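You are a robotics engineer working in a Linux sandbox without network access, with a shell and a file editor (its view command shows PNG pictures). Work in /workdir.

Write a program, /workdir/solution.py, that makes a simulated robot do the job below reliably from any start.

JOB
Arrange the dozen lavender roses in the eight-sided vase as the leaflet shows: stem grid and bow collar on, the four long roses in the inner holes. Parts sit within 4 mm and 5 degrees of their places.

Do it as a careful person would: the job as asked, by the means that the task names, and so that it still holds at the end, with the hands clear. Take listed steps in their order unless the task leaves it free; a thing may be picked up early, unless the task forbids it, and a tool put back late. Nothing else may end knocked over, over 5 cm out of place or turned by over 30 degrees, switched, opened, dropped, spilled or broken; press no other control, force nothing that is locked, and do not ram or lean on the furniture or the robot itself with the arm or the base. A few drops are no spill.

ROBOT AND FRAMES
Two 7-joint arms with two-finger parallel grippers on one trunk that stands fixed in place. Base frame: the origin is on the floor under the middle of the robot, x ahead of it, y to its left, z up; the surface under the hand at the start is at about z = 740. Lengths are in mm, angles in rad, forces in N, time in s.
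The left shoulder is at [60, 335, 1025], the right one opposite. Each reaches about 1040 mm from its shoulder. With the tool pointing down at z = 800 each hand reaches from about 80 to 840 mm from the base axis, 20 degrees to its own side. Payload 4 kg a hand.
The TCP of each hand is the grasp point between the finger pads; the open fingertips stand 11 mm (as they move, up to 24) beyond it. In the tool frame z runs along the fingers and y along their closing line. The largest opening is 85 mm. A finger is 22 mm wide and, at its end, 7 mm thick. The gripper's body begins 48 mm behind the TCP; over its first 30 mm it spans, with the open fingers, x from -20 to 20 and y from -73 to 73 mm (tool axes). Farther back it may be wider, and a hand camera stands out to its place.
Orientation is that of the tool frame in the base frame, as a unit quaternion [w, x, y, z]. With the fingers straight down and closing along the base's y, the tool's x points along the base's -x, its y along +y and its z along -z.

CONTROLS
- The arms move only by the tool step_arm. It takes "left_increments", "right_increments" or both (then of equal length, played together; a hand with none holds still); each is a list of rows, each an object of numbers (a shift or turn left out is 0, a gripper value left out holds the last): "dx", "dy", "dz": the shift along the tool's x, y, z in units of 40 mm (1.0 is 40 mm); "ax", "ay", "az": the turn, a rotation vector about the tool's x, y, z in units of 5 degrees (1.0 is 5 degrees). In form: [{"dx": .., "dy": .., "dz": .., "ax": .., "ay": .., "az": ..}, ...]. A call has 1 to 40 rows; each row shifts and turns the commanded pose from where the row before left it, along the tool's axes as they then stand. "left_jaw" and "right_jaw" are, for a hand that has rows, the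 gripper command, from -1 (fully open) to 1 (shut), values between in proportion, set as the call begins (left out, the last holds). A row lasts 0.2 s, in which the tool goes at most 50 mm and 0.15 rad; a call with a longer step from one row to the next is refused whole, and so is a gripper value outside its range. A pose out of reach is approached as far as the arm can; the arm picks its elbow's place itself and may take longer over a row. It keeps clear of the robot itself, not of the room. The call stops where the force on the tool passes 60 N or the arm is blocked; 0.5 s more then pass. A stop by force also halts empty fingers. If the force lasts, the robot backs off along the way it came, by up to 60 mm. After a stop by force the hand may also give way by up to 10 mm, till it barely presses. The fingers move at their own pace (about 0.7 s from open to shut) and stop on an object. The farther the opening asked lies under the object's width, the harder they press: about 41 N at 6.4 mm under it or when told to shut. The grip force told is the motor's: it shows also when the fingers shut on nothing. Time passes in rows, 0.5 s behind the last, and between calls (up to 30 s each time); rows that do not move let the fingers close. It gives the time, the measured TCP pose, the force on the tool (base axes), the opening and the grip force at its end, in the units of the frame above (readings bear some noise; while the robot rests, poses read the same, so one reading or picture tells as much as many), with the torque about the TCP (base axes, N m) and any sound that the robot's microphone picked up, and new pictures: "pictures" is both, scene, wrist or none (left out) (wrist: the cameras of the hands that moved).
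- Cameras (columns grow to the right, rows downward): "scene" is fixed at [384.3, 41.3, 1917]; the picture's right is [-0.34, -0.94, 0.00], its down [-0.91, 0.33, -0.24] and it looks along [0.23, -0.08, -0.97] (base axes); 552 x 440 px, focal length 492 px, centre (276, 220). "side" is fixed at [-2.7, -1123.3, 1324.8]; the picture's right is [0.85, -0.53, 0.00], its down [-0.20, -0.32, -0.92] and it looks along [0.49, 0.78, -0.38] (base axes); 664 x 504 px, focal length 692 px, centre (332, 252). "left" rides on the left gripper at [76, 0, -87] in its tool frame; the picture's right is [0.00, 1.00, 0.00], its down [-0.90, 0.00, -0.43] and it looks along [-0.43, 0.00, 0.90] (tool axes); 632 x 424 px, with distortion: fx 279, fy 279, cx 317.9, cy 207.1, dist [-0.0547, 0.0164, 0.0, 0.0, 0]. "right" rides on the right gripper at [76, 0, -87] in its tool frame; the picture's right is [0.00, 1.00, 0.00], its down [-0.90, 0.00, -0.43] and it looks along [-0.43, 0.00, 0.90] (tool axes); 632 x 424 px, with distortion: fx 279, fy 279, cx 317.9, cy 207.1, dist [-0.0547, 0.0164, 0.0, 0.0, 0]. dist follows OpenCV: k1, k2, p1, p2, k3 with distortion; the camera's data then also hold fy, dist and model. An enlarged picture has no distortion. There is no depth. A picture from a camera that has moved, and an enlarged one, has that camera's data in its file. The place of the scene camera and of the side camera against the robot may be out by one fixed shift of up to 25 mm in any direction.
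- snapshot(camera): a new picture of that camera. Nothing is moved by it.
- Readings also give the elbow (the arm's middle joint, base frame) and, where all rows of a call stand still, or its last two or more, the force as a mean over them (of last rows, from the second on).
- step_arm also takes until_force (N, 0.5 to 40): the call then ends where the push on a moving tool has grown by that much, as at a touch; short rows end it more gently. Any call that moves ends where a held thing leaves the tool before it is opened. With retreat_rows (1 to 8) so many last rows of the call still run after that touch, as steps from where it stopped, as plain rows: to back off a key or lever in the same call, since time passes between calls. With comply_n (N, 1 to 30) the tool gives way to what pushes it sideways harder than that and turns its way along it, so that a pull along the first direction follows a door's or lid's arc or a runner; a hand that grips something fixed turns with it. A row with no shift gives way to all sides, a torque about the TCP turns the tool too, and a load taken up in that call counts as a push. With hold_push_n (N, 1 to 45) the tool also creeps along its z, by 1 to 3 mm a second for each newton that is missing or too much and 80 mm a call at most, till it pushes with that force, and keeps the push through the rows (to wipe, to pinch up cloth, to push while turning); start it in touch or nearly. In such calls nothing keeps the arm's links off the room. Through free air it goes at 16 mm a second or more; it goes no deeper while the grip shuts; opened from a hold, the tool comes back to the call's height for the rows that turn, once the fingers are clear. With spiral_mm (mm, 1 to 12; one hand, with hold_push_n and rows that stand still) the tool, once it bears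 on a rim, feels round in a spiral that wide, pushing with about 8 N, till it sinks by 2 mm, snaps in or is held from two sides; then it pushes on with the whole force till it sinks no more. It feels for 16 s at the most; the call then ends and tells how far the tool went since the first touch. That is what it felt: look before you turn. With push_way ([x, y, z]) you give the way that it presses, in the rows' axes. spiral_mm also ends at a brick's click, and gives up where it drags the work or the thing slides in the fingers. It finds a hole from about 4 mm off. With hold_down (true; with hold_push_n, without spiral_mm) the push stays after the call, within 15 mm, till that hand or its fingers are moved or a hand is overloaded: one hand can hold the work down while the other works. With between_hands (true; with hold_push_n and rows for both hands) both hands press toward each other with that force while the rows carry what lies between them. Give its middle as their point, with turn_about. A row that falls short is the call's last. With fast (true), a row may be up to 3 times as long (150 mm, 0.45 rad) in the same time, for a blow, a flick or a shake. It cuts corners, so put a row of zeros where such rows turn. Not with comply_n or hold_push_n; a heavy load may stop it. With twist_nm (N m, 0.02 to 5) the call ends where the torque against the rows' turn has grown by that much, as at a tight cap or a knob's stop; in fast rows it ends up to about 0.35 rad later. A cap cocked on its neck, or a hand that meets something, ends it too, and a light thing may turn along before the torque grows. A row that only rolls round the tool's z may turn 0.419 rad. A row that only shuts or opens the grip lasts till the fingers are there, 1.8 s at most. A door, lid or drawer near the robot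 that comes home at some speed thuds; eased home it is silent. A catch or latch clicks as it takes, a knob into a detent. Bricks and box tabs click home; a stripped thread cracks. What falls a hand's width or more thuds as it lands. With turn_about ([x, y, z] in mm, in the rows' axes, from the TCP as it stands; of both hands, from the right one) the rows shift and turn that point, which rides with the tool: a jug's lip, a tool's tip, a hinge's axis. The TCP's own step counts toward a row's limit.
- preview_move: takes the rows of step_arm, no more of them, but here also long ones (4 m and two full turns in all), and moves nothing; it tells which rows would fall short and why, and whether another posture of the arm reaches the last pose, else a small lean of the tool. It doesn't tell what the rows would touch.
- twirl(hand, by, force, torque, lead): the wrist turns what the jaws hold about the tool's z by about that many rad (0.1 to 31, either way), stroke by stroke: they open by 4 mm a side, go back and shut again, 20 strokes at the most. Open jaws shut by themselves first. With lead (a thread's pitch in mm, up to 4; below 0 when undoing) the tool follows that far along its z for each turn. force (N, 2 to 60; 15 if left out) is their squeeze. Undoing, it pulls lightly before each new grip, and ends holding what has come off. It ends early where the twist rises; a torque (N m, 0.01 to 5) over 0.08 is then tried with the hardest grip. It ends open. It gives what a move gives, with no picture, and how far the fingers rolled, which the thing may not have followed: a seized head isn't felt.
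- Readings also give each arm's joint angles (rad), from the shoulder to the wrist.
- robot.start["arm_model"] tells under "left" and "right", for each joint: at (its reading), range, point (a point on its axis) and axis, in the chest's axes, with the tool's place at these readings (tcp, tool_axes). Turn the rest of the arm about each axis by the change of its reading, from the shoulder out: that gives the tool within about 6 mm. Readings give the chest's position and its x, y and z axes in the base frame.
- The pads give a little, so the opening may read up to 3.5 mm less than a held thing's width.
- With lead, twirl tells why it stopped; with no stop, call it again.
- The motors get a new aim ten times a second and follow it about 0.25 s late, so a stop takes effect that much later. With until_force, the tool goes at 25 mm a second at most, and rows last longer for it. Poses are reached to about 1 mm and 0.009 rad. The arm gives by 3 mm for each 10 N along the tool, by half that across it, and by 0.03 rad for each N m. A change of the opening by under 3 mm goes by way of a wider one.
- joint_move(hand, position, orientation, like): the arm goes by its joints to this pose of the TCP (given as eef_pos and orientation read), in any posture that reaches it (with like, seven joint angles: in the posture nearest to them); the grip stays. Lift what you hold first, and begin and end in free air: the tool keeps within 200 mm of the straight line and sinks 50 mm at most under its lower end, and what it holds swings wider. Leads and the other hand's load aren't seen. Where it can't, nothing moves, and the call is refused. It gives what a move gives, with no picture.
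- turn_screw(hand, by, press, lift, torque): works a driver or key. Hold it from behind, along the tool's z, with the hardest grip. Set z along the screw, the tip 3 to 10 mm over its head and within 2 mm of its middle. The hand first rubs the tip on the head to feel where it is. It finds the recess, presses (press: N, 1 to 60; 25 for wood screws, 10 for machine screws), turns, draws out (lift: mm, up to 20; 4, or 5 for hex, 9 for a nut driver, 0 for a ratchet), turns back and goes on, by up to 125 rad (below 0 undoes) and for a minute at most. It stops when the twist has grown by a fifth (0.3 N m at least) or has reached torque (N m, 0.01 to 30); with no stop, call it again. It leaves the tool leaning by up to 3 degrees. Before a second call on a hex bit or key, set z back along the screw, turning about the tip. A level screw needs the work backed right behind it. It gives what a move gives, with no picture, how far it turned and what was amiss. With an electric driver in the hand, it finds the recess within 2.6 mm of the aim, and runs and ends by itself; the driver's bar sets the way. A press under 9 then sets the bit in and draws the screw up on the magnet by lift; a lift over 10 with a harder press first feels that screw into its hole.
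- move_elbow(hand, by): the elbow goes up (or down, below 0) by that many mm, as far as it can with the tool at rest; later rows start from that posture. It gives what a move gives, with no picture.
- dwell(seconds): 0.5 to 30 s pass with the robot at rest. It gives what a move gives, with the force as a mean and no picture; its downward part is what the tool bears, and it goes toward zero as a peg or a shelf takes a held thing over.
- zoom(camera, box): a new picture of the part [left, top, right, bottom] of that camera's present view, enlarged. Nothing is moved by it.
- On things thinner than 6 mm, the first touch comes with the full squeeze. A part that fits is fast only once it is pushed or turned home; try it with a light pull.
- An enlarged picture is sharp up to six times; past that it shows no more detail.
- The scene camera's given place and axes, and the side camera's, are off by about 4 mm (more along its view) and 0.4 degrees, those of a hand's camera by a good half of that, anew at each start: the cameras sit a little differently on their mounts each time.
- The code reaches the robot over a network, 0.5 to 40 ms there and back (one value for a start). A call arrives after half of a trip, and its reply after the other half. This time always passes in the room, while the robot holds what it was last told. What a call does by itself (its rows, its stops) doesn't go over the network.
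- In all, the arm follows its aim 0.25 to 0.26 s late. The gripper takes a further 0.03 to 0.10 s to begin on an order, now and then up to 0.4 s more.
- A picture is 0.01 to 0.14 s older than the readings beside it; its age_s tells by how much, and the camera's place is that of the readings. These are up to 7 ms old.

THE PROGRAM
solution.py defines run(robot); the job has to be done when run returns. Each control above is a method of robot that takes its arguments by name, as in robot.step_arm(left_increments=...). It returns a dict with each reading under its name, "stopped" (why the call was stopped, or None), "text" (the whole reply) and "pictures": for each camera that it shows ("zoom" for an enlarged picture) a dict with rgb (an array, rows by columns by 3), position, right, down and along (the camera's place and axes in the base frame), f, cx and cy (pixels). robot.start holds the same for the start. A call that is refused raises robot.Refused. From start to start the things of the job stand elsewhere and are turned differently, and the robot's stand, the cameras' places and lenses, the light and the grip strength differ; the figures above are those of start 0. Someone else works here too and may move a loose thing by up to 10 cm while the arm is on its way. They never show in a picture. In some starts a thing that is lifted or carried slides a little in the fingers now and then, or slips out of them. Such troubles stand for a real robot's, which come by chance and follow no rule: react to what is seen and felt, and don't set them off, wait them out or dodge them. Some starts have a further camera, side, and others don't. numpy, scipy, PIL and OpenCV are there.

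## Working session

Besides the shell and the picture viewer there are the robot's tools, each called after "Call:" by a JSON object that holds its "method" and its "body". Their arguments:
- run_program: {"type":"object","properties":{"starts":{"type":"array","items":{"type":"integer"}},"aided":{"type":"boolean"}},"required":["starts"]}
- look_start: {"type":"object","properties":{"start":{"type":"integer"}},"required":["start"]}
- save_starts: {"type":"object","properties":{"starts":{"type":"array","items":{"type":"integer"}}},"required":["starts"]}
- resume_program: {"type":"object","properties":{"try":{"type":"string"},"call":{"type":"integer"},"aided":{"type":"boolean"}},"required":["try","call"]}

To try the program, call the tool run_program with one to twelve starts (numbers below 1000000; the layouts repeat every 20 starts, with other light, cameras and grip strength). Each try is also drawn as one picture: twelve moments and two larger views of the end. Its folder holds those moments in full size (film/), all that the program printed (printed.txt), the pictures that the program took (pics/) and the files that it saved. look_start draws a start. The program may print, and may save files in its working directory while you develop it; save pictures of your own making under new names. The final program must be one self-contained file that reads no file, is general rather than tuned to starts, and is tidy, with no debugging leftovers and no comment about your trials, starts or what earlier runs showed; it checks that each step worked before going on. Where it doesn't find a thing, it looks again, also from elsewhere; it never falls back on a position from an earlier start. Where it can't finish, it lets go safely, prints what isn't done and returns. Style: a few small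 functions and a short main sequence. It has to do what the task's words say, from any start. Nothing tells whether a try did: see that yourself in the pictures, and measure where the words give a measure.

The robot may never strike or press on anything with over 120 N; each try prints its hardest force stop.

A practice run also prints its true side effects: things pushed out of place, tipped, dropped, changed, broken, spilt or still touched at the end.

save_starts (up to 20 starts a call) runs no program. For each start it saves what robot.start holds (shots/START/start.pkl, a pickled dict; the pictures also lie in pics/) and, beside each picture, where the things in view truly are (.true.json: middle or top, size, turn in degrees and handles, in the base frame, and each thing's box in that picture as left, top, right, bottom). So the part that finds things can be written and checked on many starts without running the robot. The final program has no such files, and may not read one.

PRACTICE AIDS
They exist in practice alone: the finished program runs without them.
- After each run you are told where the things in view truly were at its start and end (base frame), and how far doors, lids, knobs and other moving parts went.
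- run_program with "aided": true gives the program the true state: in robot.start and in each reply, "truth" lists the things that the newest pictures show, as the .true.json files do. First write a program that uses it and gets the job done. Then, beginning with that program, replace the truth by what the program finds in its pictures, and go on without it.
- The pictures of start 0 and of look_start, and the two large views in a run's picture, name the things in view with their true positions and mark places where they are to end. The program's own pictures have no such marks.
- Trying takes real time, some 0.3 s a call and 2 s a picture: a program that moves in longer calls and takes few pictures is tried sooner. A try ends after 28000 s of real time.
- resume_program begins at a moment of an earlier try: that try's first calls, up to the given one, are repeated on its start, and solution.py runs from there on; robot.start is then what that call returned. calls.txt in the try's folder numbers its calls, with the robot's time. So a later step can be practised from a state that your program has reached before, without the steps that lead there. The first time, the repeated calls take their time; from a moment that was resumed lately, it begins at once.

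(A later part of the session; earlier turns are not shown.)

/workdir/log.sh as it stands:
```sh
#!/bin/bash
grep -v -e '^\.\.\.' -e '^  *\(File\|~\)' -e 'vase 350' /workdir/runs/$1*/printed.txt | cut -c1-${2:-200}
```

```bash
cd /workdir; for r in 018 019; do ./log.sh $r | grep -e ===== -e '!!!' -e STOP -e heard -e REFUS -e GAVE -e mounts -e Error -e askew; done
```

```text
/workdir/runs/018_start0/printed.txt:===== 0/0 step 0 calibrate <[546.2  -9.  940. ] [21.  0.  0.]>
/workdir/runs/018_start0/printed.txt:===== 70/32 step 1 fit_grid <[546.2  -9.  940. ] [21.  0.  0.]>
/workdir/runs/018_start0/printed.txt:===== 127/69 step 2 fit_collar <[552.3 -12.  947. ] [22.7  0.   0. ]>
/workdir/runs/018_start0/printed.txt:150/84 !!!!! SETBACK the left arm finds no clear way
/workdir/runs/018_start0/printed.txt:151/85 !!!!! SETBACK the left arm finds no clear way
/workdir/runs/018_start0/printed.txt:152/86 !!!!! SETBACK the left arm finds no clear way
/workdir/runs/018_start0/printed.txt:153/87 !!!!! SETBACK the left arm finds no clear way
/workdir/runs/018_start0/printed.txt:154/88 !!!!! SETBACK the left arm finds no clear way
/workdir/runs/018_start0/printed.txt:155/89 !!!!! SETBACK the left arm finds no clear way
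/workdir/runs/018_start0/printed.txt:GAVE UP the left arm finds no clear way
/workdir/runs/018_start0/printed.txt:mounts [('left', array([2.2, 1.2, 1.1]), '<[-2.3  0.4 -4. ] [-0.4  0.3 -0.1]>'), ('right', array([ 0.,  0., -1.]), '<[-1.8  2.6 -2.7] [-0.   0.   0.1]>')] real 187
/workdir/runs/018_start1/printed.txt:===== 0/0 step 0 calibrate <[439.  143.9 940. ] [6. 0. 0.]>
/workdir/runs/018_start1/printed.txt:33/17 !!!!! SETBACK the views of the grid disagree
/workdir/runs/018_start1/printed.txt:===== 96/47 step 1 fit_grid <[439.  143.9 940. ] [6. 0. 0.]>
/workdir/runs/018_start1/printed.txt:===== 161/88 step 2 fit_collar <[438.5 143.4 945.8] [5.1 0.  0. ]>
/workdir/runs/018_start1/printed.txt:the bow collar sits askew
/workdir/runs/018_start1/printed.txt:===== 217/121 step 3 plant_next <[438.5 143.4 945.8] [5.1 0.  0. ]>
/workdir/runs/018_start1/printed.txt:===== 266/148 step 4 plant_next <[438.5 143.4 945.8] [5.1 0.  0. ]>
/workdir/runs/018_start1/printed.txt:319/175 !!!!! SETBACK the stem did not find its hole
/workdir/runs/018_start1/printed.txt:332/183 !!!!! SETBACK the vase has been moved
/workdir/runs/018_start1/printed.txt:   REFUSED joint_move it found no way there; nothing moved
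/workdir/runs/018_start1/printed.txt:   REFUSED joint_move it found no way there; nothing moved
/workdir/runs/018_start1/printed.txt:   REFUSED joint_move it found no way there; nothing moved
/workdir/runs/018_start1/printed.txt:   REFUSED joint_move it found no way there; nothing moved
/workdir/runs/018_start1/printed.txt:   REFUSED joint_move it found no way there; nothing moved
/workdir/runs/018_start1/printed.txt:   REFUSED joint_move it found no way there; nothing moved
/workdir/runs/018_start1/printed.txt:359/195 !!!!! SETBACK the stem did not find its hole
/workdir/runs/018_start1/printed.txt:378/207 !!!!! SETBACK the stem did not find its hole
/workdir/runs/018_start1/printed.txt:400/219 !!!!! SETBACK the stem did not find its hole
/workdir/runs/018_start1/printed.txt:===== 420/232 step 5 plant_next <[440.8 144.3 944.4] [3.4 0.  0. ]>
/workdir/runs/018_start1/printed.txt:470/259 !!!!! SETBACK the vase has been moved
/workdir/runs/018_start1/printed.txt:===== 500/273 step 6 plant_next <[440.8 144.9 945.5] [5.5 0.  0. ]>
/workdir/runs/018_start1/printed.txt:===== 550/301 step 7 plant_next <[440.8 144.9 945.5] [5.5 0.  0. ]>
/workdir/runs/018_start1/printed.txt:603/330 !!!!! SETBACK the stem did not find its hole
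/workdir/runs/018_start1/printed.txt:619/342 !!!!! SETBACK the stem did not find its hole
/workdir/runs/018_start1/printed.txt:635/354 !!!!! SETBACK the stem did not find its hole
/workdir/runs/018_start1/printed.txt:652/366 !!!!! SETBACK the stem did not find its hole
/workdir/runs/018_start1/printed.txt:666/378 !!!!! SETBACK the stem did not find its hole
/workdir/runs/018_start1/printed.txt:681/390 !!!!! SETBACK the stem did not find its hole
/workdir/runs/018_start1/printed.txt:GAVE UP the stem did not find its hole
/workdir/runs/018_start1/printed.txt:mounts [('left', array([-1.4,  0.5, -1.6]), '<[-2.4  0.1  3.1] [-0.6  0.2  0.2]>'), ('right', array([0. , 0. , 5.7]), '<[ 1.8 -0.7  3.8] [ 0.7 -0.6  0.5]>')] real grep: /workdir/runs/019*/printed.txt: No such file or directory
```

```bash
cd /workdir && ls && wc -l src/* && cat build.sh log.sh && cat src/a_head.py src/b_arm.py
```

```text
build.sh
dbg.py
dv.py
exp1.py
exp2.py
kin.py
lib.py
lib0.py
log.sh
mock.py
mont.py
pics
runs
shots
show_truth.py
solution.py
src
start0
t1.py
t2.py
t3.py
t4.py
t5.py
t6.py
t7.py
t8.py
vis.py
   82 src/a_head.py
  251 src/b_arm.py
  147 src/c_vision.py
   98 src/d_roses.py
  396 src/e_job.py
   98 src/z_dev.py
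 1072 total
#!/bin/bash
# ./build.sh [dev [stop_step [state.pkl]]]
cd /workdir; cat src/[a-y]_*.py > solution.py; cp solution.py lib.py
if [ "$1" = dev ]; then
  echo "_STOP = ${2:-99}; _RESUME = '$([ -n "$3" ] && base64 -w0 $3)'" >> solution.py
  cat src/z_dev.py >> solution.py
fi
python3 -c "import solution"
#!/bin/bash
grep -v -e '^\.\.\.' -e '^  *\(File\|~\)' -e 'vase 350' /workdir/runs/$1*/printed.txt | cut -c1-${2:-200}
"""Arrange a dozen roses in the eight-sided vase: stem grid, bow collar, long roses, short roses.

Lengths are in mm. Angles are in degrees, joint angles and rotation vectors in rad.
A pose is a 4 x 4 matrix in the base frame.
"""
from dataclasses import dataclass
from itertools import chain, product

import cv2
import numpy as np
from scipy.optimize import least_squares
from scipy.spatial.transform import Rotation

X, Y, Z = np.eye(3)
TABLE = 740.0
FINGERTIP = 24.0                # beyond the TCP, with the jaws nearly shut
STEM_RADIUS = 3.4
LONG, SHORT = 699.0, 499.0


class Setback(Exception):
    """A step did not work out."""


# ---------------------------------------------------------------- geometry

def shift(offset):
    pose = np.eye(4)
    pose[:3, 3] = offset
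    return pose


def turn(axis, degrees=np.degrees(1)):
    pose = np.eye(4)
    pose[:3, :3] = Rotation.from_rotvec(np.multiply(axis, np.radians(degrees))).as_matrix()
    return pose


def nudge(six):
    """The pose given by a shift and a rotation vector."""
    return shift(six[:3]) @ turn(six[3:])


def frame(origin, x, z):
    """The pose at origin with this x axis, and its z axis as near to z as can be."""
    pose = shift(origin)
    y = unit(np.cross(z, x))
    pose[:3, :3] = np.c_[unit(x), y, np.cross(unit(x), y)]
    return pose


def place(pose):
    return pose[..., :3, 3]


def carry(pose, points):
    return np.asarray(points) @ pose[:3, :3].T + place(pose)


def unit(vectors):
    return vectors / np.maximum(norm(vectors)[..., None], 1e-9)


def norm(vectors):
    return np.linalg.norm(vectors, axis=-1)


def bearing(vector):
    return np.degrees(np.arctan2(vector[1], vector[0]))


def lean(pose):
    return np.degrees(np.arccos(np.clip(pose[2, 2], -1, 1)))


def wrap(angle, period=360):
    return (angle + period / 2) % period - period / 2


inverse = np.linalg.inv


# ---------------------------------------------------------------- arms

DOWN = turn(Y, 180)
CAMERA = shift([76, 0, -87]) @ turn(Y, -25.5) @ turn(Z, 90)
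# Balls (x, y, z, radius) in the tool frame that cover wrist, cameras and gripper.
HAND = np.array([[0, 0, -250, 50], [0, 0, -195, 48], [0, 0, -145, 48], [55, 25, -160, 30],
                 [55, -25, -160, 30], [0, 0, -100, 44], [80, 0, -95, 32], [0, 40, -60, 30],
                 [0, -40, -60, 30], [0, 18, -22, 20], [0, -18, -22, 20], [0, 0, 5, 15]], float)
NO_LOAD = np.zeros((0, 4))
LINKS = 12                      # so many balls cover upper arm and forearm
EASY = np.array([-0.6, 0.8, -1.0, 1.5, 0, 1.2, 1.4])     # elbow up and out, wrist mid-range


def gaps_to_posts(balls, posts):
    """The least distance from balls (..., n, 4) to each upright cylinder (x, y, radius, bottom, top)."""
    x, y, z, radius = np.moveaxis(balls.astype(np.float32), -1, 0)[..., None]
    px, py, girth, bottom, top = posts.astype(np.float32).T
    out, over = np.hypot(x - px, y - py) - girth, np.maximum(bottom - z, z - top)
    gap = np.hypot(np.maximum(out, 0), np.maximum(over, 0)) + np.minimum(np.maximum(out, over), 0)
    return (gap - radius).min(-2)


def posts_around(balls):
    x, y, z, radius = balls.T
    return np.c_[x, y, radius, z - radius, z + radius]


def carry_balls(pose, balls):
    return np.c_[carry(pose, balls[:, :3]), balls[:, 3]]


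class Arm:
    """One arm: its readings, its kinematics and moves that keep clear of the room."""

    def __init__(self, cell, name):
        self.cell, self.name, self.side = cell, name, 1 if name == "left" else -1
        model, axes = cell.state["arm_model"][name], np.array(cell.state["chest axes"])
        chest = np.array(cell.state["chest position"])
        self.zero = np.array(model["at"])
        self.low, self.high = np.array(model["range"]).T + [[0.1], [-0.1]]
        self.points, self.axes = model["point"] @ axes + chest, unit(model["axis"] @ axes)
        tool = model["tool_axes"] @ axes
        self.tool = frame(model["tcp"] @ axes + chest, tool[0], tool[2])
        self.lens = View(cell.state["pictures"][name])
        self.bias, self.mount = np.zeros(3), np.eye(4)      # corrections to its readings and its camera
        self.aim = self.source = self.pose                  # as last commanded; where it last took a thing
        self.held, self.load = None, NO_LOAD                # that thing's pose and balls in the tool frame
        self.random = np.random.default_rng(0)

    def reading(self, what):
        return np.array(self.cell.state[f"{self.name}_{what}"], float)

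    @property
    def pose(self):
        spin = Rotation.from_quat(np.roll(self.reading("orientation"), -1))
        return shift(self.reading("eef_pos") + self.bias) @ turn(spin.as_rotvec())

    @property
    def other(self):
        return self.cell.arms[-self.side]

    def holding(self):
        if self.reading("gripper_width") < 3:
            self.held, self.load = None, NO_LOAD
        return self.held is not None

    def look(self, point=None, radius=120):
        """A new picture from this hand's camera; with a point, enlarged to that radius around it."""
        if point is None:
            picture = self.cell.robot.snapshot(camera=self.name)["pictures"][self.name]
        else:
            self.lens.pose = self.pose @ CAMERA
            corner = self.lens.pose[:3, :3] @ [1.5 * radius, radius, 0]
            box = np.clip(self.lens.pixels([point - corner, point + corner]), 0, self.lens.logs.shape[1::-1])
            picture = self.cell.robot.zoom(camera=self.name, box=box.astype(int).ravel().tolist())["pictures"]["zoom"]
        return View(picture, self.bias, self.mount, self.lens.tint)

    def chain(self, postures):
        """Tool poses, joint places and joint axes for rows of joint angles."""
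        moved = np.tile(np.eye(4), (len(postures), 1, 1))
        points, axes = [], []
        for point, axis, angle in zip(self.points, self.axes, (postures - self.zero).T):
            points.append(moved[:, :3, :3] @ point + place(moved))
            axes.append(moved[:, :3, :3] @ axis)
            moved[:, :3, :3] = moved[:, :3, :3] @ Rotation.from_rotvec(np.outer(angle, axis)).as_matrix()
            moved[:, :3, 3] = points[-1] - moved[:, :3, :3] @ point
        return moved @ self.tool, np.stack(points, 1), np.stack(axes, 1)

    def solve(self, pose, postures):
        """Draw each posture to the pose; also tell which ones got there."""
        for _ in range(25):
            tool, points, axes = self.chain(postures)
            twist = Rotation.from_matrix(pose[..., :3, :3] @ tool[:, :3, :3].transpose(0, 2, 1))
            miss = np.c_[(place(pose) - place(tool)) / 300, twist.as_rotvec()]
            slope = np.concatenate([np.cross(axes, place(tool)[:, None] - points) / 300, axes], 2)
            damped = slope.transpose(0, 2, 1) @ slope + 0.003 * np.eye(6)
            step = (slope @ np.linalg.solve(damped, miss[..., None]))[..., 0]
            step /= np.maximum(1, 2 * np.abs(step).max(1))[:, None]
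            postures = np.clip(postures + step, self.low, self.high)
        return postures, np.abs(miss).max(1) < 0.005

    def balls(self, postures):
        """Balls that cover upper arm, forearm, hand and load."""
        tool, points, _ = self.chain(postures)
        upper = np.linspace(points[:, 1], points[:, 3], 7, axis=1)
        fore = np.linspace(points[:, 3], points[:, 5], 6, axis=1)[:, 1:]
        held = np.r_[HAND, self.load]
        hand = held[:, :3] @ tool[:, :3, :3].transpose(0, 2, 1) + place(tool)[:, None]
        radii = np.tile(np.r_[[58] * 7, [52] * 5, held[:, 3]], (len(postures), 1))
        return np.dstack([np.concatenate([upper, fore, hand], 1), radii])

    def posts(self):
        return posts_around(self.balls(self.reading("joint angles")[None])[0])

    def gaps(self, postures, posts):
        """How far each posture keeps from each post and, lastly, the load from the arm's own links."""
        balls = self.balls(postures)
        links, load = balls[:, :LINKS, None], balls[:, None, LINKS + len(HAND):]
        own = norm(links[..., :3] - load[..., :3]) - links[..., 3] - load[..., 3]
        return np.c_[gaps_to_posts(balls[:, 2:], posts), own.min((1, 2), initial=999)]

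    def postures_for(self, poses, posts):
        """Postures at the first pose that lead on through the others, with their costs."""
        now = self.reading("joint angles")
        seeds = np.r_[[now], np.clip(self.random.normal(EASY, 1, (100, 7)), self.low, self.high)]
        first, good = self.solve(poses[0], seeds)
        first = last = first[good & (first[:, 1] > 0) & (first[:, 5] > 0)]
        if not len(first):
            return []
        cost = 0.3 * norm(first - now) + 0.4 * norm(first - EASY)
        for pose in poses:
            postures, good = self.solve(pose, last)
            if pose is poses[0]:
                room = self.gaps(postures, posts).min(1)
            else:       # from here on, fingers and load are meant to meet the work
                room = gaps_to_posts(self.balls(postures)[:, 2:LINKS + len(HAND) - 3], posts).min(1)
            slack = np.minimum(postures - self.low, self.high - postures).min(1)
            slack = np.minimum(slack, postures[:, 5])
            cost += np.maximum(0, 50 - room) / 25 + 6 * np.maximum(0, 0.25 - slack)
            cost[~good | (room < 8) | (np.abs(postures - last).max(1) > 1.0)] = np.inf
            last = postures
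        return [(cost[i], first[i]) for i in np.argsort(cost)[:3] if np.isfinite(cost[i])]

    def detours(self, ends, stops):
        """Ways between two postures over some stops near the straight line of the tool, shortest first."""
        start, goal = self.chain(ends)[0]
        twist = Rotation.from_matrix((inverse(start) @ goal)[:3, :3]).as_rotvec()
        ways = np.tile(np.linspace(*ends, stops + 2), (300, 1, 1))
        spread = self.random.uniform(0.1, 1, (len(ways), 1))
        for stop in range(1, stops + 1):
            share = stop / (stops + 1)
            midway = shift(share * (place(goal) - place(start))) @ start @ turn(share * twist)
            offsets = spread * self.random.normal([0, 0, 120, 0, 0, 0], [130] * 3 + [0.5] * 3, (len(ways), 6))
            ways[:, stop] += spread * self.random.normal(0, 0.5, (len(ways), 7))
            poses = np.array([shift(offset[:3]) @ midway @ turn(offset[3:]) for offset in offsets[:200]])
            ways[:200, stop] = self.solve(poses, ways[:200, stop])[0]
        ways = np.clip(ways, self.low, self.high)
        fine = np.concatenate([np.linspace(ways[:, i], ways[:, i + 1], 5) for i in range(stops + 1)])
        balls = self.balls(fine.reshape(-1, 7)).reshape(*fine.shape[:2], -1, 4)
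        return ways[np.argsort(norm(np.diff(balls, axis=0)).max(2).sum(0))]

    def route(self, goal, posts):
        """A short clear way through joint space to the goal, or None."""
        ends = np.array([self.reading("joint angles"), goal])
        gaps_at_ends = self.gaps(ends, posts)

        def clear(a, b, step):
            postures = np.linspace(a, b, 2 + int(np.abs(a - b).max() / step))
            allowed = gaps_at_ends - 4 + 60 * np.abs(postures[:, None] - ends).max(2)[..., None]
            return (self.gaps(postures, posts) > np.minimum(allowed.min(1), 35)).all()

        for stops in (0, 1, 2):
            for way in self.detours(ends, stops) if stops else [ends]:
                if all(clear(a, b, step) for step in (0.3, 0.03) for a, b in zip(way, way[1:])):
                    return way
        return None

    def follow(self, way, pose):
        """Go along a way through joint space and end exactly at the pose."""
        stops = np.concatenate([np.linspace(a, b, 2 + int(np.abs(a - b).max() / 1.1))[1:]
                                for a, b in zip(way, way[1:])])
        for posture, aim in zip(stops, [*self.chain(stops)[0][:-1], pose]):
            orientation = np.roll(Rotation.from_matrix(aim[:3, :3]).as_quat(), 1)
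            self.cell.state = self.cell.robot.joint_move(hand=self.name, position=(place(aim) - self.bias).tolist(),
                                                         orientation=orientation.tolist(), like=posture.tolist())
            self.aim = aim
            if self.cell.state["stopped"]:
                self.aim = self.pose
                raise Setback(self.cell.state["stopped"])

    def travel(self, choices):
        """Go to the best of the choices, each (cost, poses to pass in turn). Gives the poses chosen."""
        posts = np.r_[self.cell.posts(), self.other.posts()]
        ranked = []
        for price, poses in sorted(choices, key=lambda choice: choice[0]):
            if len(ranked) > 5 and price > ranked[0][0]:
                break
            ranked += [(price + cost, posture, poses) for cost, posture in self.postures_for(poses, posts)]
            ranked.sort(key=lambda entry: entry[0])
        for _, posture, poses in ranked[:8]:
            way = self.route(posture, np.r_[posts, [[0, 0, 3000, 0, TABLE + 60]]])
            if way is not None:
                try:
                    self.follow(way, poses[0])
                    return poses
                except self.cell.robot.Refused:
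                    continue
        raise Setback(f"the {self.name} arm finds no clear way")

    def step(self, rows, **options):
        self.cell.state = self.cell.robot.step_arm(**{f"{self.name}_increments": rows}, **options)

    def glide(self, pose, speed=100, touch=None):
        """Go straight to the pose. With touch (N), stop at that push and tell whether it came."""
        offset = place(pose) - place(self.aim)
        twist = Rotation.from_matrix((inverse(self.aim) @ pose)[:3, :3]).as_rotvec()
        count = int(np.clip(np.ceil(max(5 * norm(offset) / speed, norm(twist) / 0.08)), 1, 40))
        rows = []
        for i in range(count):
            axes = (self.aim @ turn(twist * i / count))[:3, :3]
            row = np.r_[offset @ axes / 40, np.degrees(twist) / 5] / count
            rows.append(dict(zip(("dx", "dy", "dz", "ax", "ay", "az"), row.tolist())))
        self.step(rows, **({"until_force": touch} if touch else {}))
        stopped = self.cell.state["stopped"]
        short = norm(place(self.pose) - place(pose)) > 8
        self.aim = self.pose if stopped or short else pose
        if stopped and "as was asked" in stopped:
            return True
        if stopped or short:
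            raise Setback(stopped or f"the {self.name} arm falls short")
        return False

    def feed(self, poses, touch):
        """Take the held thing through these poses, making up for each miss. Tells whether it touched on the way."""
        mend = np.zeros(3)
        for pose in poses:
            if self.glide(shift(mend) @ pose @ inverse(self.held), 25, touch):
                return True
            mend += 0.6 * (place(pose) - place(self.pose @ self.held))
        return False

    def jaws(self, width):
        """Set the opening; gives the opening reached."""
        self.step([{}], **{f"{self.name}_jaw": 1 - 2 * width / 85})
        return self.reading("gripper_width")

    def release(self, width):
        self.jaws(width)
        self.held, self.load = None, NO_LOAD
```

```bash
cd /workdir && cat src/c_vision.py src/d_roses.py
```

```text
# ---------------------------------------------------------------- pictures

def greenness(logs):
    """Above 0 for stems and leaves, below 0 for lavender things; blind to shade."""
    return logs @ np.float32([-0.6, 1, -0.4])


class View:
    """A picture with its camera. bias and mount correct the camera's given pose, tint its colour cast."""

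    def __init__(self, picture, bias=np.zeros(3), mount=np.eye(4), tint=None):
        self.logs = np.log(cv2.GaussianBlur(np.float32(picture["rgb"]), (0, 0), 0.8) + 12)
        self.tint = np.median(self.logs, axis=(0, 1)) if tint is None else tint
        self.logs -= self.tint + np.median(self.logs - self.tint)
        self.given = frame(picture["position"], np.array(picture["right"]), picture["along"])
        self.pose = shift(bias) @ self.given @ mount
        self.focal = np.array([picture["f"], picture.get("fy", picture["f"])])
        self.centre = np.array([picture["cx"], picture["cy"]]) - 0.5
        self.bend = picture.get("dist", (0, 0))

    def pixels(self, points):
        seen = carry(inverse(self.pose), points)
        flat = seen[..., :2] / np.maximum(seen[..., 2:], 1)
        spread = np.minimum((flat ** 2).sum(-1, keepdims=True), 4)
        return flat * (1 + self.bend[0] * spread + self.bend[1] * spread ** 2) * self.focal + self.centre

    def sample(self, pixels):
        """Log colours at rows of pixels; nan outside the picture."""
        return cv2.remap(self.logs, np.float32(np.clip(pixels, -9, 9999)), None, cv2.INTER_LINEAR,
                         borderValue=(np.nan,) * 3)

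    def flatten(self, plane, xs, ys):
        """The picture laid onto the xy plane of a pose, indexed by x and y."""
        mesh = np.dstack(np.meshgrid(xs, ys, [0], indexing="ij"))
        return self.sample(self.pixels(carry(plane, mesh)))

    def at_height(self, point, height):
        """Where the line of sight through the point has that height."""
        sight = point - place(self.pose)
        return point + sight * (height - point[2]) / sight[2]

    def edges(self, outline, reach):
        """For each (point, point next along) the nearest strong edge, its normal, and whether there is one."""
        pixels, ahead = np.moveaxis(self.pixels(outline), 1, 0)
        normals = unit((ahead - pixels)[:, ::-1] * [1, -1])[:, None]
        offsets = np.linspace(-reach, reach, 81)
        probes = pixels[:, None] + offsets[:, None] * normals
        contrast = np.nan_to_num(norm(self.sample(probes + normals) - self.sample(probes - normals)))
        best = (contrast * (1 - 0.5 * (offsets / reach) ** 2)).argmax(1)
        each = np.arange(len(best))
        return probes[each, best], normals[:, 0], (contrast[each, best] > 0.08) & (np.abs(offsets[best]) < reach)


# ---------------------------------------------------------------- vase, grid and collar

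def circle(radius, count, middle=(0, 0, 0)):
    angles = np.linspace(0, 2 * np.pi, count, endpoint=False)[:, None] + [0, 0.01]
    return radius * np.dstack([np.cos(angles), np.sin(angles), 0 * angles]) + middle


def octagon(radius):
    corners = circle(radius, 8)[:, 0]
    shares = np.linspace(0.06, 0.94, 14)[:, None, None] + [[0], [0.01]]
    return np.concatenate([a + shares * (b - a) for a, b in zip(corners, np.roll(corners, -1, 0))])


@dataclass
class Part:
    """A part's frame lies in the middle of its top face, with x toward a corner; the bow is at -y."""
    name: str
    outline: np.ndarray
    height: float               # over the table
    period: int                 # the outline repeats after this turn


# Each hole: the length of its rose, and its mouth in the grid's frame with z along the bore.
HOLES = ([(LONG, turn(Z, 45 + 90 * k) @ shift(24.2 * X) @ turn(Y, 3.5)) for k in range(4)]
         + [(SHORT, turn(Z, 22.5 + 45 * k) @ shift(49.5 * X) @ turn(Y, 8)) for k in range(8)])
VASE = Part("vase", np.r_[octagon(73.7), octagon(68.7)], 200, 45)
MOUTHS = Part("grid on the vase", np.concatenate([circle(6.5, 14, place(mouth)) for _, mouth in HOLES]), 206, 90)
GRID = Part("stem grid", np.r_[octagon(75), MOUTHS.outline], 42, 90)
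KNOT = circle(5.5, 24, (0, -88.1, -13.6))
COLLAR = Part("bow collar", np.r_[circle(65.2, 90), circle(79.5, 90, (0, 0, -1.2)), KNOT], 30.4, 1)
SHIFTED, LEVEL, ANYHOW = (0, 1, 2), (0, 1, 2, 5), (0, 1, 2, 3, 4, 5)


def edge_field(along_x, along_y):
    """Edge directions as doubled angles, so that light-to-dark equals dark-to-light."""
    return np.stack([along_x ** 2 - along_y ** 2, 2 * along_x * along_y], -1)


def match_part(view, part, near, span):
    """The best match of the part lying level within span of a point, at that point's height: (score, pose)."""
    cell, half = 2.0, 43
    steps = np.arange(-span // cell - half, span // cell + half + 1) * cell
    flat = view.flatten(shift(near), steps, steps)
    field = np.nan_to_num(edge_field(*np.gradient(flat, axis=(0, 1))).sum(2))
    field = cv2.GaussianBlur(field / (norm(field)[..., None] + 0.01), (0, 0), 0.8)
    found = []
    for yaw in range(0, part.period, 3):
        points, ahead = np.moveaxis(carry(turn(Z, yaw), part.outline)[..., :2], 1, 0)
        template = np.zeros((2 * half + 1, 2 * half + 1, 2), np.float32)
        np.add.at(template, tuple(np.rint(points / cell + half).astype(int).T), -edge_field(*unit(ahead - points).T))
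        _, score, _, (j, i) = cv2.minMaxLoc(cv2.matchTemplate(field, template, cv2.TM_CCORR))
        found.append((score / len(points), shift(near + [steps[i + half], steps[j + half], 0]) @ turn(Z, yaw)))
    return max(found, key=lambda entry: entry[0])


def fit_part(views, part, pose, free, reaches=(10, 7, 5, 4, 4), calibrate=False):
    """Draw the part's outline onto the edges seen. Gives its pose and the share that fits in the worst view.

    free tells which of the three shifts and three turns may change.
    With calibrate, the mount that the views have in common is fitted along.
    """
    def posed(values):
        six = np.zeros(6)
        six[list(free)] = values[:len(free)]
        if calibrate:
            for view in views:
                view.pose = view.given @ nudge(values[len(free):] * np.repeat([2, 0.004], 3))
        return pose @ nudge(six * np.repeat([1, 0.01], 3))

    def misses(values):
        points = carry(posed(values), part.outline[:, 0])
        return [np.where(seen, ((view.pixels(points) - found) * normals).sum(1), 9)
                for view, (found, normals, seen) in zip(views, edges)]

    values = np.zeros(len(free) + 6 * calibrate)
    for reach in reaches:
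        outline = carry(posed(values), part.outline)
        edges = [view.edges(outline, reach) for view in views]
        values = least_squares(lambda v: np.concatenate(misses(v) + [v[:len(free)] / 10, v[len(free):]]), values,
                               loss="cauchy", f_scale=reach / 6).x
    return posed(values), min(np.mean(np.abs(miss) < 1) for miss in misses(values))


def turn_to_bow(view, ring):
    """The collar's pose: the ring's, turned so that the bow is at -y."""
    poses = [ring @ turn(Z, yaw) for yaw in np.arange(0, 360, 0.5)]
    along = np.arange(-48, 49)
    colours = np.array([view.flatten(pose @ shift(-11 * Z), along, [-88, -89, -90]).mean(1) for pose in poses])
    lavender, light, out = greenness(colours) < -0.1, np.nan_to_num(colours.mean(2)), np.abs(along)
    loops = lavender[:, out < 35].mean(1) - 0.3 * lavender[:, out > 42].mean(1)
    knot = light[:, out < 4].mean(1) - light[:, (out > 6) & (out < 12)].mean(1)
    return poses[(loops * (1 + np.tanh(knot))).argmax()]


# ---------------------------------------------------------------- roses

BLOOM_RADIUS = 25.0
LEAFY = 165.0                   # the length that leaves and bloom take up
BLOOM_INSET = 13.0              # the bloom's widest place lies this far short of the rose's length


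@dataclass
class Rose:
    """A rose's frame lies at its cut end, with x toward the bloom."""
    length: float
    pose: np.ndarray

    def balls(self, start=0):
        stem = [[x, 0, 0, 8] for x in np.arange(start, self.length - 150, 30)]
        leaves_and_bloom = [[self.length - BLOOM_RADIUS - 38 * i, 0, 0, 26] for i in range(4)]
        return carry_balls(self.pose, np.array(stem + leaves_and_bloom))

    def gap(self, point):
        """How far a point is from the lying rose, seen from above."""
        along, aside, _ = carry(inverse(self.pose), point)
        return min(np.hypot(along - np.clip(along, start, self.length), aside) - radius
                   for start, radius in ((0, STEM_RADIUS), (self.length - LEAFY + 20, 20)))


def find_roses(view, middle):
    """The roses that lie on the table: each is a bloom with leaves and a thin green line leading away."""
    cell, steps = 2.0, np.arange(-800, 800, 2.0)
    level = np.array([middle[0], middle[1], TABLE + 13])
    flat = view.flatten(shift(level), steps, steps)
    flat -= np.nanmedian(flat[250:550, 200:600], axis=(0, 1))
    green = np.nan_to_num(greenness(flat))
    ridge = cv2.morphologyEx(green, cv2.MORPH_TOPHAT, cv2.getStructuringElement(cv2.MORPH_ELLIPSE, (9, 9)))
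    bare = (np.ptp(flat, axis=2) < 0.2) & (np.abs(green) < 0.06) & (flat.mean(2) > -0.7)
    evidence = np.float32(np.clip(np.minimum(ridge, green) / 0.15, 0, 1.3) - bare)
    inside = cv2.distanceTransform(np.uint8(green < -0.12), cv2.DIST_L2, 5) * cell
    inside = cv2.GaussianBlur(inside, (0, 0), 2)
    blooms = np.argwhere((inside > 12) & (inside == cv2.dilate(inside, np.ones((21, 21)))))

    headings = np.repeat(circle(1, 900)[:, 0, :2], 7, 0)
    asides = headings[:, ::-1] * [1, -1] * np.tile(np.arange(-9, 10, 3), 900)[:, None]
    along = np.arange(50, LONG - 25, 4)
    leafy, stem, further = along < 160, (along > 180) & (along < SHORT - 25), along > SHORT + 2
    roses = []
    for bloom in blooms:
        lines = np.float32(bloom + (asides[:, None] + along[:, None] * headings[:, None]) / cell)[..., ::-1]
        votes, greens = (cv2.remap(layer, lines, None, cv2.INTER_LINEAR) for layer in (evidence, green))
        scores = votes[:, stem].mean(1) * ((greens[:, leafy] > 0.1).mean(1) > 0.7)
        goes_on = (votes[:, further] > 0.3).mean(1)
        best = (scores * (1 + 0.3 * goes_on)).argmax()
        ends_short = goes_on[best] < 0.2 and votes[best, further][:7].mean() < -0.3
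        if scores[best] > 0.45 and (ends_short or goes_on[best] > 0.5):
            length = SHORT if ends_short else LONG
            top = level + np.r_[steps[bloom] + asides[best], 0]
            end = view.at_height(top + (length - BLOOM_INSET) * np.r_[headings[best], 0], TABLE + STEM_RADIUS)
            top = view.at_height(top, TABLE + BLOOM_RADIUS)
            roses.append(Rose(length, frame(top, top - end, Z) @ shift((BLOOM_INSET - length) * X)))
    return roses


def trace_stem(view, plane, grip, swing):
    """Find a stem that lies about the x axis of a plane, with its cut end near the origin.

    It passes within 15 mm of the axis at x = grip and may be turned by swing degrees.
    Gives the plane moved onto the stem, or None.
    """
    xs, ys = np.arange(-120.0, grip - 10, 2), np.arange(-240, 240.1, 0.5)
    strip = cv2.GaussianBlur(view.flatten(plane, xs, ys), (1, 3), 0)
    green = greenness(strip)
    looks = np.dstack([strip.mean(2), 3 * green])
    facing = abs(unit(carry(inverse(plane), place(view.pose))[1:])[1])
    beside = int(round((STEM_RADIUS + 2.5) / facing / 0.5))
    contrast = np.minimum(*[norm(looks - np.roll(looks, way * beside, 1)) for way in (1, -1)])
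    evidence = np.tanh(contrast / 0.4) * np.clip(green / 0.15, 0, 1)

    offsets, angles = np.array(list(product(np.arange(-15, 15.1), np.radians(np.arange(-swing, swing, 0.2))))).T
    lines = offsets[:, None] + np.tan(angles)[:, None] * (xs - grip)
    votes = evidence[np.arange(len(xs)), np.clip(np.rint((lines - ys[0]) / 0.5).astype(int), 0, len(ys) - 1)]
    best = np.nansum(votes[:, xs > 0], 1).argmax()
    typical = np.nanmedian(np.r_[votes[best, xs > 60], 0])
    if typical < 0.4:
        return None
    end = xs[np.nancumsum(votes[best] - 0.4 * typical).argmin()]
    line = lines[best]
    for _ in range(3):
        rows, columns = np.nonzero((np.abs(ys - line[:, None]) < 4) & (xs[:, None] > end) & (evidence > 0.1))
        slope, offset = np.polyfit(xs[rows], ys[columns], 1, w=evidence[rows, columns])
        line = offset + slope * xs
    return plane @ shift([end, offset + slope * end, 0]) @ turn(np.arctan(slope) * Z)


def stem_shows(view, pose, start):
    """Whether a stem runs along the x axis of the pose, from x = start on."""
    facing = frame(place(pose), pose[:3, 0], place(view.pose) - place(pose))
    colours = view.flatten(facing, start + np.arange(45), [-1.5, 0, 1.5])
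    return ((greenness(colours) > 0.1) & (colours.mean(2) < -0.1)).mean(0).max() > 0.7
```

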